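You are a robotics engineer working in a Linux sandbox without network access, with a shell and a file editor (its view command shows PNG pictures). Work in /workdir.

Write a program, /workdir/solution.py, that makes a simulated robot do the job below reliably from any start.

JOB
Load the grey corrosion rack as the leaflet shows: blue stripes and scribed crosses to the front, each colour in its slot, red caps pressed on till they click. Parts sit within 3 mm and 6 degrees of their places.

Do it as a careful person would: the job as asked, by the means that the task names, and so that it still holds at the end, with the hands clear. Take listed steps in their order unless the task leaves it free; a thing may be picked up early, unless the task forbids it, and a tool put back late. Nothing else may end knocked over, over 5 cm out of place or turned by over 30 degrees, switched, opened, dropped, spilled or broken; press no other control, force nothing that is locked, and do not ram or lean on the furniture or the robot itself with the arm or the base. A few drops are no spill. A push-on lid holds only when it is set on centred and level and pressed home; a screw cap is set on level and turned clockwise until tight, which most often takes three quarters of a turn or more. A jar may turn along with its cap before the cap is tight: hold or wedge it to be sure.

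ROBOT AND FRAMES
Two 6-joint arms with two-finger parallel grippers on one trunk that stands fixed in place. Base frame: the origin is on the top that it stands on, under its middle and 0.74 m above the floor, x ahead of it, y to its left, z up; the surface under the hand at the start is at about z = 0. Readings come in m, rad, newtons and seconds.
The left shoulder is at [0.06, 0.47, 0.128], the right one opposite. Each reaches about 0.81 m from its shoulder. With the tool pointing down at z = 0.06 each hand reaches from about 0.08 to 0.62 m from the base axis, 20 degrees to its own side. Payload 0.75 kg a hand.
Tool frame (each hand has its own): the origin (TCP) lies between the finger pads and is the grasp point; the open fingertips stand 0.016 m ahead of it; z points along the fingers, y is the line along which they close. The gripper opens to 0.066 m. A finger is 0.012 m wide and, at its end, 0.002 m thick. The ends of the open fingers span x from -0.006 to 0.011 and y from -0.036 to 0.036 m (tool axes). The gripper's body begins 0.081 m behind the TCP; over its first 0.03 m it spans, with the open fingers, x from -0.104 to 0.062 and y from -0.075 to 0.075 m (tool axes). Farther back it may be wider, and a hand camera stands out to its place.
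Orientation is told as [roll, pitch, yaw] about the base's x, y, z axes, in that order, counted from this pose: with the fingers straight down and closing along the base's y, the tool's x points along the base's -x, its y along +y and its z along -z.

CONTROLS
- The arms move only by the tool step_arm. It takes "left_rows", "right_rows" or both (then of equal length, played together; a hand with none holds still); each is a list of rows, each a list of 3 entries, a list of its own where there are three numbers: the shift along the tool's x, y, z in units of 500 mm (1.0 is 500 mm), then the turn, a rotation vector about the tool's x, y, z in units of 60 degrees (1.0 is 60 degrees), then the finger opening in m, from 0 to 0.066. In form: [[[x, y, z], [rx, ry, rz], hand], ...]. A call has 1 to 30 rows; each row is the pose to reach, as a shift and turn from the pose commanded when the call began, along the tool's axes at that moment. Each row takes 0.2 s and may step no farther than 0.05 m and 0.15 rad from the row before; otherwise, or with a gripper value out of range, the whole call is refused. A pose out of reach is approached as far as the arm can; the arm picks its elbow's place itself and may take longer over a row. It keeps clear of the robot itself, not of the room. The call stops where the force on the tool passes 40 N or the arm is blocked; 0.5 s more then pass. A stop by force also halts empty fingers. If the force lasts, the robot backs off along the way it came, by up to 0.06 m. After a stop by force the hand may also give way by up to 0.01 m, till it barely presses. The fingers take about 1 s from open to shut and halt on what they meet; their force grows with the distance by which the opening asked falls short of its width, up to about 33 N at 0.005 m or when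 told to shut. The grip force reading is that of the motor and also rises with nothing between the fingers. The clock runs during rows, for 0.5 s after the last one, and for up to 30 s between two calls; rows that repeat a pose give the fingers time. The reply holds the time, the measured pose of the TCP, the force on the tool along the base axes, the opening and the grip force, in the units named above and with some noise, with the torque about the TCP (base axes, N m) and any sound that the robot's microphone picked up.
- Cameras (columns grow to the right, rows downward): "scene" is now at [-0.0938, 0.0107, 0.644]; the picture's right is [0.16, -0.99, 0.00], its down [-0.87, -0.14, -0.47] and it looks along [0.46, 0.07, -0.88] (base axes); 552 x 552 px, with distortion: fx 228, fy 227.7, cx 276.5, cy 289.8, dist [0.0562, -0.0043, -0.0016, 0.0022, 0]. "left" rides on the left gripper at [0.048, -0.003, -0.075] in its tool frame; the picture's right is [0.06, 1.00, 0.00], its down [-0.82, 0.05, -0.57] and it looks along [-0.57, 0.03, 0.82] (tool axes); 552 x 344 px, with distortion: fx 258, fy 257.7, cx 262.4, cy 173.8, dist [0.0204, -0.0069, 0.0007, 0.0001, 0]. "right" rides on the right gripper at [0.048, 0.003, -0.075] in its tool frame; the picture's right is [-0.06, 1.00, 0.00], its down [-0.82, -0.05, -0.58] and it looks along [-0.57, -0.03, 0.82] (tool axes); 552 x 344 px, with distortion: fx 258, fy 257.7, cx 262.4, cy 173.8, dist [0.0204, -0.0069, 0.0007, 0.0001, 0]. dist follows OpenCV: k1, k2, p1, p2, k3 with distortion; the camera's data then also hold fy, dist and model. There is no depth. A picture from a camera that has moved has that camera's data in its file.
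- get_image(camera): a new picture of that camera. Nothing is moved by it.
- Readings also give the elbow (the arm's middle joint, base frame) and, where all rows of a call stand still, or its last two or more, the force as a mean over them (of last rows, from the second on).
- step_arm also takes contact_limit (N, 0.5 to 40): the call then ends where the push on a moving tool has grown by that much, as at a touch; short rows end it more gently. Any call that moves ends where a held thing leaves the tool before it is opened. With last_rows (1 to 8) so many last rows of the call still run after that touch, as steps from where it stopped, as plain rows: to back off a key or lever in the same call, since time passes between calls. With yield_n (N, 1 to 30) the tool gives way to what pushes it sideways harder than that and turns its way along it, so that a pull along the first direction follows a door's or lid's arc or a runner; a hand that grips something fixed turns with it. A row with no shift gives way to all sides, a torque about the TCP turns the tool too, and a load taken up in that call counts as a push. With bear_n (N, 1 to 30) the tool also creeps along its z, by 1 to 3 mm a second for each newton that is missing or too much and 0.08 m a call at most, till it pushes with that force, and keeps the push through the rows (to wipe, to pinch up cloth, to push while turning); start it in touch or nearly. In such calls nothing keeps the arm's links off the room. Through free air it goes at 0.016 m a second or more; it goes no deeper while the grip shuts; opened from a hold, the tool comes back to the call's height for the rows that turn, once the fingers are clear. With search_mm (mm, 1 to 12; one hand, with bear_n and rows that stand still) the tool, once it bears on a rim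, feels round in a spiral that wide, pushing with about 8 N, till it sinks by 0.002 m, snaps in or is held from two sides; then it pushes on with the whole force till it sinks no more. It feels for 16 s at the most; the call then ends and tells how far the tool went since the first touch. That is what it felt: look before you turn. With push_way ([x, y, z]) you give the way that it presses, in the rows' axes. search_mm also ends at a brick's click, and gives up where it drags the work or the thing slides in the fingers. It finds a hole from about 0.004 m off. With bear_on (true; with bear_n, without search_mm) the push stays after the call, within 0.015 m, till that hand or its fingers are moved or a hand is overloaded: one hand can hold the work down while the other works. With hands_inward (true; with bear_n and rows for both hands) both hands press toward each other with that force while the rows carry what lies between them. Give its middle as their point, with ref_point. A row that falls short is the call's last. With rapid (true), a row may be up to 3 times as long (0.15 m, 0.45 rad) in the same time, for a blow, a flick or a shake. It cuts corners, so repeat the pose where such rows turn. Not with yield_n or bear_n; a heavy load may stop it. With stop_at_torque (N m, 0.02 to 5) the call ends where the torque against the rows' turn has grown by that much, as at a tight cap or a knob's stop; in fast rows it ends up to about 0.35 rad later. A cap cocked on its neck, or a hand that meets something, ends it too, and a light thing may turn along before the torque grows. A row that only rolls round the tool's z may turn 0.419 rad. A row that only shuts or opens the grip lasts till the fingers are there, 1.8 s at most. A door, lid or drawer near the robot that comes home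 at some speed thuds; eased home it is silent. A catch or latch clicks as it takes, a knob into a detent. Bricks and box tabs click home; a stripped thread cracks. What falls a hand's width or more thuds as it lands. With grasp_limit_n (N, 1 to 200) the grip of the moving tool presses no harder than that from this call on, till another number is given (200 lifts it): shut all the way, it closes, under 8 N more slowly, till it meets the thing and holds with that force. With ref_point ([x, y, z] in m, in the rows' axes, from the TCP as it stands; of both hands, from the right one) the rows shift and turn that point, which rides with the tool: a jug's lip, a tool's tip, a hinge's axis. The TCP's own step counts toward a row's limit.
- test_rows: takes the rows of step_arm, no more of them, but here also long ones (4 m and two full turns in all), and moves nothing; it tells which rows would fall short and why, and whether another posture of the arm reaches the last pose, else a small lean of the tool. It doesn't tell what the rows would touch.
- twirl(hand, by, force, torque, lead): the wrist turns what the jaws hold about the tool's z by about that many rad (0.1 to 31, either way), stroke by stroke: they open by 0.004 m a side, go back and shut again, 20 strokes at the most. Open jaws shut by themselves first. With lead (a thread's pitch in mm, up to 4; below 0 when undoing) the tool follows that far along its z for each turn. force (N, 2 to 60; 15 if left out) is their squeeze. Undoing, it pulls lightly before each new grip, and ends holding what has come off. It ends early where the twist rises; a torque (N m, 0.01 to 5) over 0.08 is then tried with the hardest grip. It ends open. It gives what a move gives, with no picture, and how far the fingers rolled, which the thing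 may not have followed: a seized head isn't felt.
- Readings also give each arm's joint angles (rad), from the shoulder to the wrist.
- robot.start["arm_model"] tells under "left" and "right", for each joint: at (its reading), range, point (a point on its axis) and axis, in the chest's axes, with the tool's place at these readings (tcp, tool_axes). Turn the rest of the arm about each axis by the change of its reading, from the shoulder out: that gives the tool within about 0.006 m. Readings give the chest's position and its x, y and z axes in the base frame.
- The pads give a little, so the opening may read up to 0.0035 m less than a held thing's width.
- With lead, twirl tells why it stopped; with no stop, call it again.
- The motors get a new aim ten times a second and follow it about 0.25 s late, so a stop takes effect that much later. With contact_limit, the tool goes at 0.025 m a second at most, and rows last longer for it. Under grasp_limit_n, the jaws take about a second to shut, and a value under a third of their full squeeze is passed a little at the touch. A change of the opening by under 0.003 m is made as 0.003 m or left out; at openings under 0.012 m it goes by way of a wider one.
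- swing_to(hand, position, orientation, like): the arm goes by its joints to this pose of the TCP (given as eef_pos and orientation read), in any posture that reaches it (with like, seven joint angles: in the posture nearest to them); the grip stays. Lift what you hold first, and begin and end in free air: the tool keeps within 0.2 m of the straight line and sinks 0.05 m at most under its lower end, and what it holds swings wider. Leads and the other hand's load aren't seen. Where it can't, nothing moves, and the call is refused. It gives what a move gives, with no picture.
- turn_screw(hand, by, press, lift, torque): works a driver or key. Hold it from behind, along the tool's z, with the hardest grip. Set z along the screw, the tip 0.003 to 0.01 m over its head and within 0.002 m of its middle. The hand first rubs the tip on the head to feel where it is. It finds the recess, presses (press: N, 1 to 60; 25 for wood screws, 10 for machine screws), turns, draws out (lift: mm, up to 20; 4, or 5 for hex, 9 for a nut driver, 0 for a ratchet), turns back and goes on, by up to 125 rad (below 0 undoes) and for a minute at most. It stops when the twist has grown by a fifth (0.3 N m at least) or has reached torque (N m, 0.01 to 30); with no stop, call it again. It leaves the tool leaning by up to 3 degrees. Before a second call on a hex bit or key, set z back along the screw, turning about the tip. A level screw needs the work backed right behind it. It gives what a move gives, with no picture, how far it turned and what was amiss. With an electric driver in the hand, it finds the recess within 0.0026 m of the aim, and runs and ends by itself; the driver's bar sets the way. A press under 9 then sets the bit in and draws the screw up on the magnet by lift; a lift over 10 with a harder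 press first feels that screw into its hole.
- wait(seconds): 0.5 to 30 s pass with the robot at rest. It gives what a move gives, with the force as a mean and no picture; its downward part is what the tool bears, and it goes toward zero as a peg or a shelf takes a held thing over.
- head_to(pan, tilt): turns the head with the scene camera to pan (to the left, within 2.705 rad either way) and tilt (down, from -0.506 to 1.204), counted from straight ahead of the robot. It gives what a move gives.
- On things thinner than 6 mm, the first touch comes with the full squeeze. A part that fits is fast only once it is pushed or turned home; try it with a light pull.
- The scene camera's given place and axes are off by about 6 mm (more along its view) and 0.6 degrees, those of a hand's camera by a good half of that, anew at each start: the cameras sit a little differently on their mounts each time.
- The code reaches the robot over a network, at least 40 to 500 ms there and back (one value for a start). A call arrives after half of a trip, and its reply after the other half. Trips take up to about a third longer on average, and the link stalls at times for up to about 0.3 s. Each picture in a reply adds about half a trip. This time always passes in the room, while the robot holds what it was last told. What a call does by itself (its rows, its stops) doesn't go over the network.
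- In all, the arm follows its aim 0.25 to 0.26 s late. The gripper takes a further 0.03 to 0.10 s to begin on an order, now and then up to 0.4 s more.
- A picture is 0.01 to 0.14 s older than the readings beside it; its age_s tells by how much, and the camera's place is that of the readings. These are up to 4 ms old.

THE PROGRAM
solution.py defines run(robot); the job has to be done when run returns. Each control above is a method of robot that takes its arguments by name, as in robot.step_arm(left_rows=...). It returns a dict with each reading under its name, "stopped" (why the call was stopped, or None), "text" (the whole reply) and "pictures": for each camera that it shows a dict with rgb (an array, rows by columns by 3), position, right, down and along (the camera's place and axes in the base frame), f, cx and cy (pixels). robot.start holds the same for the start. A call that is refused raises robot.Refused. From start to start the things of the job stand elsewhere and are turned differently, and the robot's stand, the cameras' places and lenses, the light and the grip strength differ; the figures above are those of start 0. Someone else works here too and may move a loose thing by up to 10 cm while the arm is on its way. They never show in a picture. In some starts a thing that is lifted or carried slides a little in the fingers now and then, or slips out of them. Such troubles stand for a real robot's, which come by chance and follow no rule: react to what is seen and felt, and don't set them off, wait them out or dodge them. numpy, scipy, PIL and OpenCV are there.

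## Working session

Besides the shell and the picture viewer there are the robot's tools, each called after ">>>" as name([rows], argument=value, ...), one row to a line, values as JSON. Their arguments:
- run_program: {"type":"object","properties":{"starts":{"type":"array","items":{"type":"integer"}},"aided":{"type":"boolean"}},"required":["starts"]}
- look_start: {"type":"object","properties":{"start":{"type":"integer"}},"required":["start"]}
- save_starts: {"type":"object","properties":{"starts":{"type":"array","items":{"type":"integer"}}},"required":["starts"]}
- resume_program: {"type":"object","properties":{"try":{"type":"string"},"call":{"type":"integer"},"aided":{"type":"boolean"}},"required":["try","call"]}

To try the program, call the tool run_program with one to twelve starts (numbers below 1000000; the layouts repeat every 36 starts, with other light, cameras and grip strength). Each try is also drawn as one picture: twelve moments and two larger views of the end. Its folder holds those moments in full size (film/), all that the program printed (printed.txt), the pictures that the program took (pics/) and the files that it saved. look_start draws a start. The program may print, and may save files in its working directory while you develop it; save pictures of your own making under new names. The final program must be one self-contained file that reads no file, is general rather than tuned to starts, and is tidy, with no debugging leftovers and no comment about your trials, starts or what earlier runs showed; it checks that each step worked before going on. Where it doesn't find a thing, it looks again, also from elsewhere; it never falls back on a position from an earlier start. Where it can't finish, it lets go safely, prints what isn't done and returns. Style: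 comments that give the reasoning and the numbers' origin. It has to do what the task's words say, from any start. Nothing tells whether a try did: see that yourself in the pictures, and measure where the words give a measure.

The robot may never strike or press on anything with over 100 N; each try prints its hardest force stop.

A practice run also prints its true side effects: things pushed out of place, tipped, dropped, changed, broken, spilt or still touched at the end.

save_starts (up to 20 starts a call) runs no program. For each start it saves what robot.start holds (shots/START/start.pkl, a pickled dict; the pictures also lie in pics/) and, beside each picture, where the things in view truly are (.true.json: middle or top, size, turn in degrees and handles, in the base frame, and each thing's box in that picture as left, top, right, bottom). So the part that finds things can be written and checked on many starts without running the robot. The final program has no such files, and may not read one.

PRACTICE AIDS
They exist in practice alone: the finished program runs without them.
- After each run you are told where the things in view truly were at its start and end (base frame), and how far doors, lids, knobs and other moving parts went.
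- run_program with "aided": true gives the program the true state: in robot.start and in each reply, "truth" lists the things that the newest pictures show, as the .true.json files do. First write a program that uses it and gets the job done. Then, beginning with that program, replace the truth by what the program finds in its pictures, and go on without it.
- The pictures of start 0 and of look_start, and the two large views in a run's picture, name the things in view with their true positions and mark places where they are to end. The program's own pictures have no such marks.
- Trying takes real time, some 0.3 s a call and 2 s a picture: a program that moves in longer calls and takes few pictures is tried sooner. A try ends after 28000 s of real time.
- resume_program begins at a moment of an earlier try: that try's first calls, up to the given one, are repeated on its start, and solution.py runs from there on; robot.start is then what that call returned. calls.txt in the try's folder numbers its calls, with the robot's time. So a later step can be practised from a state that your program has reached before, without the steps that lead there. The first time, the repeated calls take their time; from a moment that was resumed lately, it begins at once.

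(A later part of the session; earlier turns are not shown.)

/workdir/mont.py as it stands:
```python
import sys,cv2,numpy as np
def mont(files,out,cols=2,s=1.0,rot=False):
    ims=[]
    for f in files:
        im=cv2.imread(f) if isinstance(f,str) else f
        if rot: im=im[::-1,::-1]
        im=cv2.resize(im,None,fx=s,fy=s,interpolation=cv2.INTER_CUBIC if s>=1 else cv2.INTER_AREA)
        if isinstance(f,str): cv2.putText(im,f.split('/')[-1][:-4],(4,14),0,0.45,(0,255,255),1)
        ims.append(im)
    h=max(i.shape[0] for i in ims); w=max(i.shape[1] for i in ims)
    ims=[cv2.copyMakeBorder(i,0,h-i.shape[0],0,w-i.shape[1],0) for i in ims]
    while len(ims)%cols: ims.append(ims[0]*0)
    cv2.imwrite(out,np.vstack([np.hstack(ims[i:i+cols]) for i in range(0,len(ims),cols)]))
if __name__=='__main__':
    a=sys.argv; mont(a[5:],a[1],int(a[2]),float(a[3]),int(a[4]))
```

```bash
cd /workdir && cat src/p8_job.py src/p9_job.py; cat dev.py; cat solution.py
```

```text
from p7_bench import *


# ----------------------------------------------------------------------------------------------
# Handling one part
# ----------------------------------------------------------------------------------------------

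def feet(thing):
    """The points of a held thing that have to meet their place, in the tool frame."""
    half = {BAR: PEG_Y, PANEL: 25}.get(thing.kind, 0) * MM
    return apply(thing.local, [(0, half, 0), (0, -half, 0)])


def exceeds(x, shift, turn):
    """Is this difference of poses more than so many mm or degrees?"""
    return np.linalg.norm(x[:3]) > shift * MM or np.linalg.norm(x[3:]) > turn * DEG


class Fitter(Bench):

    # ---- taking ------------------------------------------------------------------------------

    def pick(self, plan):
        arm, thing, grasp, station = plan.arm, plan.thing, plan.grasp, plan.pick
        tool = lambda: thing.T @ station.place.local @ inv(grasp.local)
        back, planned = at(z=-APPROACH), tool()
        arm.fingers(grasp.opening)
        self.travel(arm, arm.solve(tool() @ back, station.q))
        view = self.view(arm)
        self.update(view)
        if not self.look_again(view, thing):
            self.lose(thing.carrier if thing.seat in self.sources else thing)
            raise Trouble(f"the {thing} is not where it was")
        if exceeds(difference(planned, tool()), 6, 15):
            raise Trouble(f"the {thing} lies otherwise than it seemed")
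        arm.line(tool() @ at(z=-0.03), step=0.02, rest=False)
        arm.settle(tool(), [(0, 0, 0.008)], 1.0 * MM, 1.8 * MM)
        grip = GRIPS[thing.kind]
        arm.fingers(0.0, grasp_limit_n=grip.force)
        if not arm.grips(grip.width * MM):
            found = arm.gap
            arm.fingers(grasp.opening)
            arm.line(arm.T @ back)
            self.lose(thing)
            raise Trouble(f"the fingers closed to {found / MM:.0f} mm on the {thing}")
        # The pads centre the thing between them and turn it flat against them.
        local = inv(arm.T) @ thing.T @ station.place.local
        off = difference(STANDING, local @ inv(grasp.local)) * (1, 0, 1, 0, 1, 0)
        out = way_out(thing.T, station.place.depth) * (station.place.depth + HOVER)
        thing.put(arm.T @ nudged(STANDING, off) @ grasp.local, arm)
        arm.held, arm.load, arm.release = thing, grip.mass, grasp.opening
        arm.line(shifted(arm.T, out), step=0.008, rest=False)

    def look_again(self, view, thing):
        """Measure a thing just before it is taken."""
        if thing.kind is PANEL and thing.seat:
            self.confirm([view], self.stand if thing.carrier is self.stand else self.rack, 6 * MM)
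            return self.in_seat([view], thing) > FOUND
        if not self.confirm([view], thing, 10 * MM):
            return False
        fit([view], [thing], self.things, at(*thing.middle), spread((3, 3, 0.7), (0.3, 0.3, 5)), (2, 1.5))
        return True

    def in_seat(self, views, thing):
        """Measure how a seated thing stands, within the play that its seat leaves it."""
        shift, turn = {BAR: (0.4, 0.15), PANEL: (1.0, (0.7, 2, 0.7))}.get(thing.kind, (0.4, (1, 1, 0.01)))
        home = thing.T
        return fit(views, [thing], self.things, home @ at(z=thing.seat.home.depth / 2), spread(shift, turn), expected=home)[0]

    # ---- putting -----------------------------------------------------------------------------

    def stereo(self, arm, seat):
        """Pictures from the working hand and the watching one, both tied to what the seat is on."""
        views, base = [self.view(arm), self.view(self.other(arm))], seat.carrier
        while base and base.carrier:
            base = base.carrier
        if base is None:
            return views, STANDING
        if not (self.confirm(views, base, 0) or self.confirm(views, base, 0.03)):
            self.lose(base)
            raise Trouble(f"the {base} is not where it was")
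        own = views[0].T
        for view in views:
            self.align(view, base, spread(0.7, 0.15))
        return views, views[0].T @ inv(own)

    def measure_held(self, arm, seat):
        """Find the seat and the held thing anew. The thing may have slid or swung between the pads."""
        views, correction = self.stereo(arm, seat)
        if seat.carrier and seat.carrier.seat:
            self.in_seat(views, seat.carrier)
        thing, frame = arm.held, correction @ arm.T
        expected = frame @ thing.local
        results = []
        for slide, swing in product((0, 5, 10, -5), (0, 8, -8, 18, -18)):
            thing.T = frame @ pose(rot_y(swing * DEG)) @ inv(frame) @ expected @ at(z=-slide * MM)
            share = fit(views, [thing], self.things, frame, spread((3, 0.5, 3), (0.7, 4, 0.7)), (6, 4, 3, 2, 1.5, 1.5), expected)[0]
            results.append((share, thing.T))
            if share > FOUND + 0.1:
                break
        share, T = max(results, key=lambda result: result[0])
        thing.T = T if share > FOUND - 0.1 else expected
        return share

    def insert(self, arm, seat, place):
        """Lower the held thing into the seat. Whether it went in shows in how far it sank."""
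        thing = arm.held

        def goal(height, aside=(0, 0, 0)):
            T = seat.pose(place.local)
            return shifted(T, way_out(T, place.depth) * height + aside) @ inv(thing.local)

        def height():
            T = seat.pose(place.local)
            return (thing.T[:3, 3] - T[:3, 3]) @ way_out(T, place.depth)

        planned = goal(0)
        tolerance = {FUNNEL: 1.2, CAP: 0.5}.get(thing.kind, 0.7) * MM if place.depth else 2 * MM
        probe = min(place.depth, 9 * MM)
        asides = [(0, 0), (0, 0), (1, 0), (-1, 0), (0, 1), (0, -1)]
        for aside in np.c_[asides, np.zeros(len(asides))] * 1.5 * MM:
            self.measure_held(arm, seat)
            if exceeds(difference(planned, goal(0)), 8, 7):
                raise Trouble(f"the {thing} has slid in the fingers")
            middle = feet(thing).mean(0)
            arm.settle(goal(place.depth + 4.5 * MM, aside), feet(thing), tolerance, 2.5 * MM)
            arm.line(goal(place.depth - probe - 1 * MM, aside), 3 * MM, middle)
            if height() < place.depth - 0.55 * probe + 1 * MM:
                if place.depth > probe + 1 * MM:
                    arm.line(goal(0, aside), 5 * MM, middle)
                if height() < 3 * MM:
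                    self.measure_held(arm, seat)
                    off = difference(seat.pose(place.local), thing.T)
                    if not place.depth or np.hypot(*off[:2]) < 2.5 * MM and off[2] < 3.5 * MM and np.hypot(*off[3:5]) < 5 * DEG:
                        return
            T = seat.pose(place.local)
            arm.line(shifted(arm.T, way_out(T, place.depth) * (place.depth + 8 * MM - height())), 5 * MM)
        raise Trouble(f"the {thing} does not go into its seat")

    def let_go(self, arm, seat, place):
        thing = arm.held
        arm.relax()
        arm.fingers(arm.release)
        arm.held, arm.load = None, 0.0
        if place.depth:
            thing.put(seat.pose(), seat.carrier, seat)
        else:
            thing.put(seat.pose(place.local), seat.carrier)
        thing.doubt = 0.5 * MM if place.depth else 3 * MM
        arm.line(arm.T @ at(z=-APPROACH), rest=False)

    def watch(self, arm, point, busy):
        """The other hand looks on from the side, which the working hand's camera cannot do."""
        points = point + np.array(list(product((-0.012, 0.012), (-0.012, 0.012), (0.012, 0.03))))
        other = self.other(arm)
        if self.face(other, points, (0.27, 0.33), 35, busy=busy, stay=2.0):
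            return True
        self.park(other)
        return False

    def carry_out(self, plan):
        arm, thing, seat, place = plan.arm, plan.thing, plan.seat, plan.put.place
        T = seat.pose(place.local)
        mouth = T[:3, 3] + way_out(T, place.depth) * place.depth
        busy = [q for station in (plan.pick, plan.put) if station for q in ladder(arm, station.q)[::-3]]
        watching = self.watch(arm, mouth, busy + [plan.put.q])
        if plan.pick:
            self.pick(plan)
        T = seat.pose(place.local)
        hover = shifted(T, way_out(T, place.depth) * (place.depth + HOVER)) @ inv(thing.local)
        self.travel(arm, arm.solve(hover, plan.put.q))
        if not watching:
            self.watch(arm, mouth, [plan.put.q])
        arm.clicked = False
        self.insert(arm, seat, place)
        self.let_go(arm, seat, place)
        thing.clicked = arm.clicked
        if place.depth:
            self.verify(self.stereo(arm, seat)[0], thing)

    def verify(self, views, thing):
        """See that a thing sits in its seat. One that is stuck askew gets a seat of its own there,
        from which it can be taken again."""
        seat, home = thing.seat, thing.seat.pose()
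        share = fit(views, [thing], self.things, home @ at(z=seat.home.depth), spread(3, (4, 4, 0.01 if thing.kind.turned else 2)), expected=home)[0]
        off = difference(home @ at(*thing.shape.middle), thing.T @ at(*thing.shape.middle))
        if share < FOUND - 0.1:
            thing.T = home
            self.lose(thing)
            raise Trouble(f"the {thing} is not in its seat")
        if exceeds(off, 2.8, 5):
            thing.seat = Seat(thing.kind, thing.carrier, thing.local, seat.home.depth / MM)
            raise Trouble(f"the {thing} is not home in its seat")

    # ---- pressing a cap home -----------------------------------------------------------------

    def press(self, cap):
        """Push on the cap with the shut fingertips till it clicks. The hand slants along its own
        arm's plane, since the wrist gives way sideways far more than in that plane."""
        top = lambda: apply(cap.T, (0, 0, 21 * MM))
        options = []
        for arm, tilt in product(self.arms, range(0, 60, 5)):
            R = tool_pose(top(), heading(top() - shoulder(arm.hand)), tilt * DEG)[:3, :3]
            tip = np.array([PAD_MIDDLE_X + min(tilt, 5) * MM, 0, FINGERTIP_Z])
            options += [(strain(q) + (tilt / 20) ** 2, arm, R, tip, q)
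                        for q in arm.solutions(pose(R, top() + UP * HOVER - R @ tip))]
        if not options:
            raise Trouble("no hand reaches the cap")
        _, arm, R, tip, q = min(options, key=lambda option: option[0])
        self.watch(arm, top() - UP * 0.03, ladder(arm, q)[::-3] + [q])
        self.travel(arm, q)
        self.in_seat(self.stereo(arm, cap.seat)[0], cap.carrier)
        arm.fingers(0.0, grasp_limit_n=200)
        arm.settle(pose(R, top() + UP * 4 * MM - R @ tip), [tip], 1.0 * MM, 2.5 * MM)
        arm.line(pose(R, top() - UP * 2 * MM - R @ tip), 3 * MM, tip)
        # The springs of the joints give the force: their aims lead by torque over stiffness.
        touch, spot, arm.clicked = arm.q, apply(arm.T, tip), False
        J = jacobian(arm.hand, touch)
        J[:3] += np.cross(J[3:].T, R @ tip).T
        rest, drift, last = touch - arm.lag(touch)[0], np.zeros(6), arm.aim
        for force in (10, 16, 22, 27, 32):
            aim = rest + J[:3].T @ (-force * UP) / STIFFNESS - drift
            arm.send(list(np.linspace(last, aim, 4)[1:]))
            cap.clicked = arm.clicked
            if cap.clicked:
                break
            drift += np.linalg.lstsq(J, np.r_[(apply(arm.T, tip) - spot) * (1, 1, 0), vector_of(arm.T[:3, :3] @ R.T)], rcond=None)[0]
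            last = aim
        arm.send(list(np.linspace(arm.aim, rest, 4)[1:]))
        arm.line(shifted(arm.T, UP * HOVER), rest=False)
        cap.clicked = arm.clicked
        if not cap.clicked:
            raise Trouble("the cap did not click")
from p8_job import *


# ----------------------------------------------------------------------------------------------
# The job
# ----------------------------------------------------------------------------------------------

# The leaflet's steps 7 and 8, from the left as the robot sees it.
ROWS = {"rear": ("yellow", "green", "black", "red"), "front": ("black", "red", "yellow", "green")}
# A comfortable plan costs 0 to 4. A dearer one is compared with going by way of another seat, an
# awkward one also with setting the part down in between; the second move counts as a detour.
EASY, AWKWARD, HARDEST, DETOUR = 5.0, 10.0, 18.0, 3.0
ATTEMPTS = 10           # moves and mishaps for one seat before it is given up


class Job(Fitter):
    def __init__(self, robot):
        super().__init__(robot)
        self.seats, self.attempts = {}, Counter()

    def occupant(self, seat):
        return next((thing for thing in self.things if thing.seat is seat), None)

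    def done(self, seat):
        thing = self.occupant(seat)
        return bool(thing) and thing.colour == seat.colour and (thing.clicked or thing.kind is not CAP)

    def steps(self):
        """The leaflet's steps with their seats, as far as these are there yet. A step begins at the
        seat farthest from the parts, so that the nearer ones can serve as relays."""
        def kept(carrier, name, make):
            return self.seats.setdefault((carrier, name), make)

        def far_first(seats, supply):
            return sorted(seats, key=lambda seat: -np.linalg.norm(seat.pose()[:2, 3] - supply.middle[:2]))

        def on(seats, make):
            return [kept(thing, "top", make(thing)) for thing in map(self.occupant, seats) if thing]

        rack = self.rack
        rods = far_first(kept(rack, "rods", [socket(ROD, rack, xy, RACK_TOP, 48.7) for xy in ROD_SEATS]), self.tray)
        tubes = far_first(kept(rack, "tubes", [socket(TUBE, rack, xy, RACK_TOP, 50.8) for xy in TUBE_SEATS]), self.tray)
        bars = kept(rack, "bars", [socket(BAR, rack, (x, 0), RACK_TOP, 51.8) for x in (REAR_BAR_X, FRONT_BAR_X)])
        steps = {"rods": rods, "caps": on(rods, cap_seat), "tubes": tubes,
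                 "funnels": on(tubes, funnel_seat), "bars": bars}
        for (row, colours), bar in zip(ROWS.items(), map(self.occupant, bars)):
            slots = kept(bar, row, [slot(bar, *place) for place in zip(SLOT_Y, colours)]) if bar else []
            steps[f"panels of the {row} row"] = far_first(slots, self.stand)
        return steps

    # ---- deciding ----------------------------------------------------------------------------

    def spots(self, thing):
        """Free places on the rack and the table where the thing can rest, the nearest first."""
        kind, room = thing.kind, Room([t for t in self.obstacles() if t is not thing], -1.0)
        rests = kind.rests[kind is ROD:] if kind is not PANEL else []
        found = []
        for x, y in product(np.arange(0.16, 0.55, 0.04), np.arange(-0.4, 0.41, 0.04)):
            carrier, level = support(self.things, np.array([x, y, 0]))
            for rest, yaw in product(rests, range(0, 360, 45)):
                if yaw == 0 or not kind.turned or rest[2, 2] < 0.9:
                    T = at(x, y, level, yaw * DEG) @ at(*-apply(rest, kind.shape.middle)[:2]) @ rest
                    if room.gap(apply(T, kind.skin) + UP * 0.02 * bool(carrier), 0.015) > 0.014 and (
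                            not carrier or support(self.things, T[:3, 3] + (T[:3, 3] - (x, y, 0)))[0] is carrier):
                        cost = np.hypot(*(self.rack.middle - (x, y, 0))[:2]) + 0.3 * np.hypot(*(thing.middle - (x, y, 0))[:2])
                        found.append((cost + 0.1 * (rest[2, 2] < 0.9), Seat(kind, carrier, inv(carrier.T) @ T if carrier else T, 0)))
        return [seat for _, seat in sorted(found, key=lambda entry: entry[0])]

    def relays(self, thing, later, loose=True):
        """Places where the thing can wait for another grasp or the other hand."""
        yield from (seat for seat in later + self.sources if seat.kind is thing.kind and not self.occupant(seat))
        spots = self.spots(thing) if loose else []
        yield from spots[:60:4] + spots[60::max(len(spots) // 25, 1)]

    def choose(self, seat, earlier, later):
        """The next move towards filling the seat."""
        free = [t for t in self.all(seat.kind) if t.seat not in earlier and not any(o.carrier is t for o in self.things)]
        for thing in [self.rack] + [self.stand if t.kind is PANEL and t.seat in self.sources else t for t in free]:
            if thing.doubt > 2 * MM and not isinstance(thing.carrier, Arm) and not self.inspect(thing):
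                self.lose(thing)
                raise Trouble(f"the {thing} is not where it was")
        free = [t for t in free if t.colour == seat.colour]
        held = [arm.held for arm in self.arms if arm.held]
        best, limit = None, HARDEST
        for thing in held or free:
            undoing = DETOUR * (thing.seat in later and self.done(thing.seat))
            plan = thing in free and plan_move(self.arms, thing, seat, self.obstacles(), limit - undoing)
            if plan:
                best, limit = plan, plan.cost + undoing
        for thing in [t for t in held or free if t in free]:
            for relay in self.relays(thing, later, limit > AWKWARD) if limit > EASY else ():
                second = plan_move(self.arms, thing, seat, self.obstacles(), limit - DETOUR, relay)
                first = second and plan_move(self.arms, thing, relay, self.obstacles(), limit - DETOUR - second.cost)
                if first:
                    best, limit = first, first.cost + second.cost + DETOUR
                if limit < EASY + DETOUR and best.seat is not seat:
                    break
        best = best or held and self.plan_aside(held[0], later)
        if not best:
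            raise Trouble(f"no hand can bring a {seat.kind.name} to its seat")
        return best

    def plan_aside(self, thing, later=()):
        """A move that gets the thing out of the hand, or out of the way."""
        for limit in (EASY, HARDEST):
            for relay in self.relays(thing, list(later)):
                plan = plan_move(self.arms, thing, relay, self.obstacles(), limit)
                if plan:
                    return plan
        raise Trouble(f"there is no place to put the {thing} down")

    # ---- doing -------------------------------------------------------------------------------

    def advance(self, seat, earlier, later):
        thing = self.occupant(seat)
        if thing and thing.colour == seat.colour:
            return self.press(thing)
        plan = self.plan_aside(thing) if thing else self.choose(seat, earlier, later)
        try:
            self.carry_out(plan)
        except Trouble:
            plan.thing.failures.append((plan.arm, plan.grasp.local))
            raise

    def recover(self):
        """After a mishap: take stock of the hands, and find whatever has gone astray."""
        for arm in self.arms:
            if not arm.anchored:
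                arm.anchor(arm.q)
            thing = arm.held
            if thing:
                arm.fingers(0.0)
                if not arm.grips(GRIPS[thing.kind].width * MM):
                    thing.put(thing.T)
                    arm.held, arm.load = None, 0.0
                    self.things.remove(thing)
                    self.lose(thing)
        if self.lost:
            self.relocate()

    def load(self):
        """Work at the first seat that is not done yet, till none is left."""
        mishap = False
        while True:
            seats = [seat for step in self.steps().values() for seat in step]
            pending = [seat for seat in seats if not self.done(seat) and self.attempts[seat] < ATTEMPTS]
            if not pending:
                return
            seat = pending[0]
            self.attempts[seat] += 1
            k = seats.index(seat)
            try:
                if mishap:
                    self.recover()
                    mishap = False
                else:
                    self.advance(seat, seats[:k], [s for s in seats[k + 1:] if s.kind is seat.kind])
            except Trouble as trouble:
                print(f"{seat.kind.name}: {trouble}")
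                mishap = True


def run(robot):
    job = Job(robot)
    job.survey()
    job.load()
    job.park()
"""Development harness: call log, trace, overlays, checkpoints, replay."""
import sys,os,pickle,time,traceback,glob,io
os.environ.setdefault('OMP_NUM_THREADS','1'); os.environ.setdefault('OPENBLAS_NUM_THREADS','1')
import numpy as np, cv2
cv2.setNumThreads(1)
np.set_printoptions(precision=1,suppress=True,linewidth=190)
def load_core(path):
    import types
    m=types.ModuleType('core'); sys.modules['core']=m; exec(compile(open(path).read(),path,'exec'),m.__dict__); return m
def pack(r):
    r=dict(r); r['pictures']={k:{**p,'rgb':cv2.imencode('.png',p['rgb'],[cv2.IMWRITE_PNG_COMPRESSION,1])[1]} for k,p in (r.get('pictures') or {}).items()}; return r
def unpack(r):
    r=dict(r); r['pictures']={k:{**p,'rgb':cv2.imdecode(p['rgb'],1)} for k,p in r['pictures'].items()}; return r
def read_log(d):
    f=open(d+'/log.pkl','rb'); L=[]
    while 1:
        try: L.append(pickle.load(f))
        except Exception: return L
class Logged:
    def __init__(s,robot):
        s.r=robot; s.start=robot.start; s.Refused=robot.Refused; s.f=open('log.pkl','wb'); s.n=0; s.clock=0; s.real={}
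        pickle.dump(('start',{},pack(robot.start)),s.f)
    def __getattr__(s,name):
        def call(**k):
            t=time.time(); s.n+=1
            try: r=getattr(s.r,name)(**k)
            except s.Refused as e: pickle.dump((name,k,str(e)),s.f); s.f.flush(); T('REFUSED',name,str(e)[:200]); raise
            a=s.real.setdefault(name,[0,0,0]); a[0]+=1; a[1]+=time.time()-t; a[2]+=r.get('clock',s.clock)-s.clock; s.clock=r.get('clock',s.clock)
            pickle.dump((name,k,pack(r)),s.f); s.f.flush()
            if r.get('stopped') or r.get('heard'): T('  !!',name,r.get('stopped'),r.get('heard'))
            return r
        return call
class End(BaseException): pass
class Replay:
    class Refused(Exception): pass
    def __init__(s,d,n=0): s.L=read_log(d); s.n=n; s.start=unpack(s.L[0][2]); s.clock=0; s.real={}
    def __getattr__(s,name):
        def call(**k):
            s.n+=1
            if s.n>=len(s.L) or s.L[s.n][0]!=name or s.L[s.n][1].get('camera')!=k.get('camera'): raise End(f'{s.n} wanted {name} {k.get("camera")}')
            r=s.L[s.n][2]
            if isinstance(r,str): raise s.Refused(r)
            s.clock=r.get('clock',s.clock); return unpack(r)
        return call
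G={'out':sys.stdout,'robot':None,'views':[],'ov':'ov'}
def T(*a):
    r=G['robot']; print(f'{r.n if r else 0:4d} {r.clock if r else 0:4.0f}',*a,file=G['out'],flush=True)
def kinds(C): return {k.name+str(i):k for i,k in enumerate([C.RACK,C.TRAY,C.STAND,C.LEAFLET,C.BAR,C.ROD,C.CAP,C.TUBE,C.FUNNEL,C.PANEL,C.MOUNTS])}
def save(C,obj,path,robot):
    ids={id(k):n for n,k in kinds(C).items()}; ids.update({id(k.shape):'s'+n for n,k in kinds(C).items()}); ids[id(robot)]='robot'
    class P(pickle.Pickler):
        def persistent_id(s,o): return ids.get(id(o))
    with open(path,'wb') as f: P(f).dump(obj)
def load(C,path,robot=None):
    K=kinds(C); K.update({'s'+n:k.shape for n,k in list(K.items())}); K['robot']=robot
    class U(pickle.Unpickler):
        def persistent_load(s,i): return K[i]
    return U(open(path,'rb')).load()
def draw(v,things,s=2,rot=None,only=None):
    im=cv2.resize(v.rgb[...,::-1].clip(0,255).astype(np.uint8),None,fx=s,fy=s,interpolation=cv2.INTER_CUBIC)
    for t in (only or things):
        for u in np.round((v.edges_of(t,things)[1]+.5)*s-.5).astype(int): im[u[1]:u[1]+1+(s>2),u[0]:u[0]+1+(s>2)]=(0,255,0)
    return np.ascontiguousarray(im[::-1,::-1]) if (v.height<400 if rot is None else rot) else im
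def mmdeg(x): return np.r_[x[:3]*1e3,x[3:]*57.3]
def instrument(C,robot,ck=True,fits=True):
    G['robot']=robot; os.makedirs(G['ov'],exist_ok=True)
    fit0=C.fit
    def fit(views,group,others,frame,*a,**k):
        T0=group[0].T; r=fit0(views,group,others,frame,*a,**k)
        if fits and not G.get('quiet'): T(f'      fit {group[0]} {len(views)}v {r[0]:.2f}',mmdeg(C.difference(frame,group[0].T@C.inv(T0)@frame)))
        return r
    C.fit=fit
    def wrap(cls,name,pre=None,post=None):
        if not hasattr(cls,name): return
        f=getattr(cls,name)
        def g(*a,**k):
            if pre: pre(*a,**k)
            t=time.process_time()
            try: r=f(*a,**k)
            except Exception as e:
                if post: post(e,time.process_time()-t,*a,**k)
                raise
            if post: post(r,time.process_time()-t,*a,**k)
            return r
        setattr(cls,name,g)
    def q0(*a,**k): G['quiet']=1
    def q1(r,t,v,th,*a,**k): G['quiet']=0; T(f'      recognise {th} {r:.2f}',th.T[:3,3]*1e3,th.T[:3,2])
    wrap(C,'recognise',q0,q1)
    def flush(job,tag):
        for n,v in G['views']:
            im=draw(v,job.things); cv2.putText(im,f'{n} {tag}',(4,22),0,.8,(0,255,255),2); cv2.imwrite(f'{G["ov"]}/{n:04d}.jpg',im,[1,88])
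        G['views'].clear()
    G['flush']=flush
    def seen(r,t,job,*a,**k):
        if not isinstance(r,Exception): G['views'].append((robot.n,r))
    wrap(C.Bench,'view',None,seen)
    def chk0(job,*a): chk(job,*a)
    def quiet(name):
        def post(r,t,job,*a,**k):
            T(f'   {name}',*[x for x in a if isinstance(x,C.Thing)],'->',f'{r:.2f}' if isinstance(r,float) else r,f'cpu {t:.1f}'); flush(job,name)
        return post
    for n in ('look_again','measure_held','verify','inspect','find_rack','relocate','review','track_down','try_guesses'): wrap(C.Job,n,None,quiet(n))
    wrap(C.Job,'advance',chk0); wrap(C.Job,'recover',lambda j:(chk0(j),T('RECOVER')))
    def adj(r,t,job,*a):
        T('   adjust rms',np.sqrt((r**2).mean(1)),'rack',job.rack.T[:2,3]*1e3,f'{C.yaw_of(job.rack.T)*57.3:.1f} cpu {t:.1f}')
        for arm in job.arms: T('      ',arm.errors*1e3)
    wrap(C.Bench,'adjust',None,adj)
    def trav(job,arm,*a,**k):
        if job.floor and len(G['views'])and G['views'][-1][1].mount is not None:
            keep=[x for x in G['views'] if x[1].mount is None]; G['views'][:]=[x for x in G['views'] if x[1].mount is not None]; flush(job,'cal'); G['views'][:]=keep
    wrap(C.Bench,'travel',trav)
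    def chk(job,*a,**k):
        if ck:
            for arm in job.arms: arm.reply={k:v for k,v in arm.reply.items() if k!='pictures'}
            save(C,(job,a),f'ck{robot.n:04d}.pkl',robot)
    def co(job,p): T('MOVE',describe(C,p))
    wrap(C.Job,'carry_out',co); wrap(C.Job,'press',lambda j,c:T('PRESS'),quiet('press'))
    wrap(C.Job,'choose',None,lambda r,t,*a:T(f'   choose cpu {t:.1f}',r if isinstance(r,Exception) else ''))
    wrap(C.Job,'survey',None,lambda r,t,job:(chk(job),flush(job,'survey'),T(f'survey cpu {t:.1f}',mmdeg(job.scene_error))))
    def ln(r,t,arm,X,step=0,point=(0,0,0),**k): T('        line',(C.apply(arm.T,point)-C.apply(X,point))*1e3,f'{np.linalg.norm(C.difference(arm.T,X)[3:])*1e3:.0f}mrad gap {arm.gap*1e3:.1f}','' if k.get('rest',1) else '~')
    wrap(C.Arm,'line',None,ln)
    wrap(C.Arm,'fingers',None,lambda r,t,arm,o,**k:T(f'        fingers {o*1e3:.0f} -> {arm.gap*1e3:.1f}'))
def describe(C,p):
    g=p.grasp.local; e=p.put.place.local
    return f'{p.arm.hand} {p.thing} {(p.thing.T[:3,3]*1e3).round()} -> {(p.seat.pose()[:3,3]*1e3).round()} cost {p.cost:.1f} (g{p.grasp.cost:.1f} pick {p.pick.cost if p.pick else 0:.1f} put {p.put.cost:.1f}) slant {np.degrees(np.arccos(np.clip(-g[2,2],-1,1))):.0f} cam {"low" if g[0,2]<0 else "high"} open {p.grasp.opening*1e3:.0f} depth {p.put.place.depth*1e3:.0f} q {p.pick.q if p.pick else 0} {p.put.q}'
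def main(robot,script):
    import shutil; shutil.copy('/workdir/core.py','core_used.py')
    C=load_core('core_used.py'); r=Logged(robot); G['out']=open('trace.txt','w'); instrument(C,r); t=time.time()
    out=sys.stdout
    said=[]
    def pr(*a,**k): T('PRINT',*a); said.append(' '.join(map(str,a)))
    C.print=pr
    try: script(C,r)
    except Exception: T(traceback.format_exc()); print(traceback.format_exc()[-200:])
    import collections; print('; '.join(f'{s[:70]} x{n}' for s,n in list(collections.Counter(said).items())[:10]))
    T(f'done real {time.time()-t:.0f} cpu {time.process_time():.0f}',{k:np.round(v).tolist() for k,v in r.real.items()})
def start_no(): return int(os.getcwd().split('start')[-1])
import sys; sys.path[:0]=['/workdir']
import dev
def script(C,robot): C.run(robot)
def run(robot): dev.main(robot,script)
```

```bash
cd /workdir && cat pa.py tr.sh ovz.py rp.py tp.py | head -120; ls runs | tail -5; grep -n "inspect\|PRINT" runs/017_start0/trace.txt | head -40
```

```text
"""Patch from stdin. Blocks: '@@ N' (or file name), old text, '====', new text. Old text may hold one line '...' (skips to the rest).
'@@ N append' adds at the end. A block that fails is kept in v/failed.txt; the others are applied."""
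import sys,re,glob,subprocess
bad=''
for blk in re.split(r'^@@ ',sys.stdin.read(),flags=re.M)[1:]:
    head,body=blk.split('\n',1); n=head.split()[0]
    f=glob.glob(f'/workdir/src/p{n}_*.py')[0] if n.isdigit() else n; s=open(f).read()
    try:
        if 'append' in head: s+=body
        else:
            old,new=re.split(r'^====\n',body,flags=re.M)
            if '\n...\n' in old:
                a,b=old.split('\n...\n'); b=b.rstrip('\n'); assert s.count(a)==1,('start',s.count(a)); i=s.index(a); j=s.index(b,i+len(a)) if b else len(s)
                s=s[:i]+new+s[j:]      # up to, not including, the end text
            else:
                old,new=old[:-1],new[:-1]; assert s.count(old)==1,s.count(old); s=s.replace(old,new)
        open(f,'w').write(s)
    except Exception as e: print('FAILED',head,repr(e),body[:70]); bad+='@@ '+blk
open('/workdir/v/failed.txt','w').write(bad)
subprocess.run('cd /workdir && python build.py && python -m py_compile core.py && mkdir -p v/bak && cp core.py v/bak/$(date +%d%H%M%S).py',shell=True)
#!/bin/bash
# tr.sh run from to [grep -v pattern]
awk -v a=$2 -v b=$3 '$1+0>=a && $1+0<=b && $1 ~ /^[0-9]+$/' runs/$1/trace.txt | grep -v "${4:-XXXX}" | sed -E 's/ +/ /g; s/ cpu [0-9.]+//; s/\[ /[/g' | cut -c1-${5:-170}
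"""Zoomed overlays from a run: python ovz.py run kind zoom call[:kind] ... (crop round the thing of that kind nearest to the held/last moved)"""
import sys,cv2,numpy as np
from mont import mont
run=sys.argv[1]; cols=int(sys.argv[2]); s=float(sys.argv[3]); ims=[]
for a in sys.argv[4:]:
    n,*box=a.split(','); im=cv2.imread(f'runs/{run}/ov/{int(n):04d}.jpg')
    if box: x,y,w,h=map(int,box); im=im[y:y+h,x:x+w].copy()
    cv2.putText(im,n,(4,im.shape[0]-8),0,.8,(0,255,255),2); ims.append(im)
mont(ims,'v/a.png',cols,s)
"""Replay helpers: job,args,robot = start(run, call) replays from the last checkpoint at or before call till that call; pairs(run) gives the state at stereo pictures."""
from dev import *
from mont import mont
C=load_core('/workdir/core.py')
def state(run,call,until='stereo'):
    """job state on entering the stereo() whose second picture is `call` (replayed with the run's own code), with fresh views"""
    d=f'runs/{run}'; O=load_core(d+'/core_used.py')
    ck=max(int(f[-8:-4]) for f in glob.glob(d+'/ck*.pkl') if int(f[-8:-4])<call-1)
    r=Replay(d,ck); j,a=load(O,f'{d}/ck{ck:04d}.pkl',r); st=O.Job.stereo; O.print=lambda *a:None
    class Stop(BaseException): pass
    def stereo(s,*a):
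        if r.n>=call-2: raise Stop(a)
        return st(s,*a)
    O.Job.stereo=stereo
    try: j.advance(*a)
    except Stop as e:
        b=io.BytesIO(); save(O,(j,e.args[0]),'/tmp/st.pkl',r); sys.modules['core']=C; j,a=load(C,'/tmp/st.pkl',r); return j,a,r
def zoom(v,things,p,half=45,s=5,only=None,lab=''):
    im=draw(v,things,s,rot=False,only=only); u=(v.project(p)[0]*s).astype(int); h=half*s
    im=cv2.copyMakeBorder(im,h,h,h,h,0); u=u.clip(0,(v.width*s,v.height*s)); im=im[u[1]:u[1]+2*h,u[0]:u[0]+2*h][::-1,::-1].copy()
    cv2.putText(im,lab,(4,20),0,.7,(0,255,255),2); return im
"""Offline planning test on saved start pictures with an ideal arm (no close looks)."""
from dev import *
C=load_core('core.py')
class Fake:
    n=0;clock=0
    class Refused(Exception): pass
    def __init__(s,k):
        s.start=pickle.load(open(f'shots/{k}/start.pkl','rb')); s.pic=s.start; s.swings=0; s.rows=0
        if os.path.exists(f'runs/008_start{k}/scene.pkl'): s.pic=pickle.load(open(f'runs/008_start{k}/scene.pkl','rb'))
    def get_image(s,camera): return s.pic
def ideal(arm,q): arm.q=q; arm.T=arm.true_pose(q); arm.aim=q
def swing(arm,q): arm.robot.swings+=1; ideal(arm,q)
def follow(arm,p,**k): arm.robot.rows+=len(p); ideal(arm,p[-1])
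C.Arm.anchor=swing; C.Arm.follow=follow
def fingers(arm,o,**k): arm.gap=o if o else (C.GRIPS[G['k']].width-.7)*1e-3
C.Arm.fingers=fingers; C.Arm.relax=lambda a:None
J=C.Job; J.look_again=lambda *a:True; J.update=lambda *a:None; J.measure_held=lambda *a:1.; J.verify=lambda *a:None; J.press=lambda *a:None
co=J.carry_out
def carry(j,p):
    G['k']=p.thing.kind; G['log'].append(f'{p.thing.kind.name[:1]}{p.arm.hand[0].upper()}{p.cost:.0f}'+('*' if not p.put.place.depth else '^' if p.seat in j.sources else ''))
    if V: print(describe(C,p))
    co(j,p)
J.carry_out=carry
tr=J.travel
def travel(j,arm,goal):
    try: tr(j,arm,goal)
    except C.Trouble:
        if V:
            room=j.room(arm)
            for q0 in (arm.q,goal):
                L=C.ladder(arm,q0); print('  NOWAY',q0,arm.true_pose(q0)[:3,3]*1e3,[(round(arm.true_pose(q)[2,3]*1e3),round(room.spare(arm,q,arm.gap,.03,arm.held)*1e3)) for q in L])
        raise
J.travel=travel
V='-v' in sys.argv
def inspect(j,t): t.doubt=.001; return True
J.inspect=inspect; J.stereo=lambda *a:(None,None); J.press=lambda j,c:setattr(c,'clicked',True); J.view=lambda *a:None
C.ATTEMPTS=4; C.print=lambda s:G['log'].append(f'[{s}]')
for k in [int(a) for a in sys.argv[1:] if a[0]!='-']:
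    r=Fake(k); j=load(C,f'v/lay/{k}.pkl',r); t=time.process_time(); G['log']=[]; j.floor=0; j.lost=[]
    for a in j.arms: ideal(a,a.solutions(C.tool_pose((0.25, 0.55 * C.SIDE[a.hand], 0.28)))[0]); a.anchored=True
    for t_ in j.things: t_.doubt=.001 if t_.kind is not C.LEAFLET else .008
    for p,c in zip(j.all(C.PANEL),'black black yellow yellow red red green green'.split()): p.colour=c
    try: j.load()
    except Exception as e: G['log'].append(repr(e)); V and traceback.print_exc()
    L=G['log']; print(k,*[x for i,x in enumerate(L) if x[0]!='[' or x not in L[:i]],f'cpu {time.process_time()-t:.0f}',flush=True)
016_start3
017_start0
017_start1
017_start2
017_start3
62:  53  128    inspect rod -> True cpu 0.9
65:  55  131    inspect rod -> True cpu 0.3
198: 146  310 PRINT rod: the rod does not go into its seat
362: 253  518 PRINT cap: the cap did not click
473: 329  674 PRINT funnel: the funnel has slid in the fingers
537: 368  751    inspect bar -> True cpu 0.3
604: 417  854    inspect stand -> False cpu 2.0
606: 417  854 PRINT panel: the stand is not where it was
613: 422  867    inspect stand -> True cpu 0.7
650: 445  914 PRINT panel: the red panel is not home in its seat
658: 449  928 PRINT panel: the red panel is not where it was
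665: 454  947    inspect red panel -> True cpu 0.2
768: 517 1068 PRINT panel: the red panel does not go into its seat
937: 563 1155 PRINT panel: the red panel does not go into its seat
1005: 581 1184 PRINT panel: the red panel is not in its seat
1015: 588 1206    inspect red panel -> True cpu 1.6
1052: 610 1250 PRINT panel: the black panel is not home in its seat
1143: 671 1370 PRINT panel: the black panel does not go into its seat
1225: 711 1439 PRINT panel: the black panel has slid in the fingers
1258: 725 1466 PRINT panel: the black panel has slid in the fingers
1274: 731 1485 PRINT panel: the black panel has slid in the fingers
1310: 753 1526 PRINT panel: the black panel has slid in the fingers
1385: 775 1566 PRINT panel: the black panel has slid in the fingers
1469: 833 1684 PRINT panel: the black panel does not go into its seat
1563: 855 1722 PRINT panel: the black panel has slid in the fingers
1657: 877 1762 PRINT panel: the black panel has slid in the fingers
1853: 932 1877 PRINT panel: the black panel does not go into its seat
1915: 945 1900 PRINT panel: the black panel has slid in the fingers
1977: 958 1924 PRINT panel: the black panel has slid in the fingers
2007: 962 1931 PRINT panel: the black panel has slid in the fingers
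2011: 963 1935 PRINT panel: there is no place to put the black panel down
2015: 964 1936 PRINT panel: there is no place to put the black panel down
2019: 965 1938 PRINT panel: there is no place to put the black panel down
2023: 966 1939 PRINT panel: there is no place to put the black panel down
2027: 967 1941 PRINT panel: there is no place to put the black panel down
2031: 968 1942 PRINT panel: there is no place to put the black panel down
2035: 969 1944 PRINT panel: there is no place to put the black panel down
2039: 970 1945 PRINT panel: there is no place to put the black panel down
2043: 971 1947 PRINT panel: there is no place to put the black panel down
2047: 972 1948 PRINT panel: there is no place to put the black panel down
```

```bash
cd /workdir && ./tr.sh 017_start0 408 423 ; ls runs/017_start0/ov | awk '$1+0>405 && $1+0<425'; python ovz.py 017_start0 2 0.6 $(ls runs/017_start0/ov | awk '$1+0>408 && $1+0<423' | sed 's/.jpg//' | head -6)
```

```text
 408 835 fingers 49 -> 48.5
 409 838 line [0.2 1.2 -2.1] 6mrad gap 48.5 ~
 411 838 fit rack 2v 0.83 [0.3 0.1 -0.2 -0. 0.1 0.3]
 411 838 fit rack 1v 0.74 [0.8 -0.1 -0.1 -0.1 -0.1 0. ]
 411 838 fit rack 1v 0.90 [0.2 -0.2 0.4 -0. -0. 0.1]
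 411 838 fit bar 2v 0.91 [-0.2 0.3 0.5 -0.1 -3.4 -0.2]
 411 838 verify bar -> None
 413 845 fit stand 1v 0.78 [-0.6 -0.1 0.7 0.1 0. -0.2]
 413 845 fit stand 1v 0.79 [-0.1 -0.1 0.4 0.1 0. -0. ]
 415 848 fit stand 1v 0.73 [-0.5 -0.1 0.2 -0.1 0.1 0.1]
 415 848 fit stand 1v 0.74 [-0.1 -0.1 0.1 -0.1 0.1 -0. ]
 417 854 fit stand 1v 0.67 [-0.2 0.5 -0.1 0. -0. -0.3]
 417 854 inspect stand -> False
 417 854 choose the stand is not where it was
 417 854 PRINT panel: the stand is not where it was
 417 854 RECOVER
 420 863 fit rack 1v 0.91 [-0.5 0.5 -0. 0. -0. -0.1]
 420 863 fit tray 1v 0.74 [-1.2 2.7 -0. 0. -0. -0.1]
 420 863 fit stand 1v 0.85 [2. -3.6 -0.1 -0. 0. 0.3]
 420 863 fit stand 1v 0.85 [2. -3.6 -0.1 -0. 0. 0.3]
 422 867 fit stand 1v 0.78 [0.4 0.1 -0.4 0.1 -0. 0.2]
 422 867 inspect stand -> True
 422 867 track_down stand -> True
 422 867 relocate -> None
 422 867 choose 
 422 867 MOVE left red panel [233. 441. 14.] -> [344. 5. 27.] cost 1.7 (g0.1 pick 0.1 put 1.5) slant 10 cam low open 28 depth 7 q [-0. -0.5 2.6 -0.1 1. 1.3] [-1. 0.6 1.1 
0406.jpg
0410.jpg
0411.jpg
0413.jpg
0415.jpg
0417.jpg
0420.jpg
0422.jpg
```

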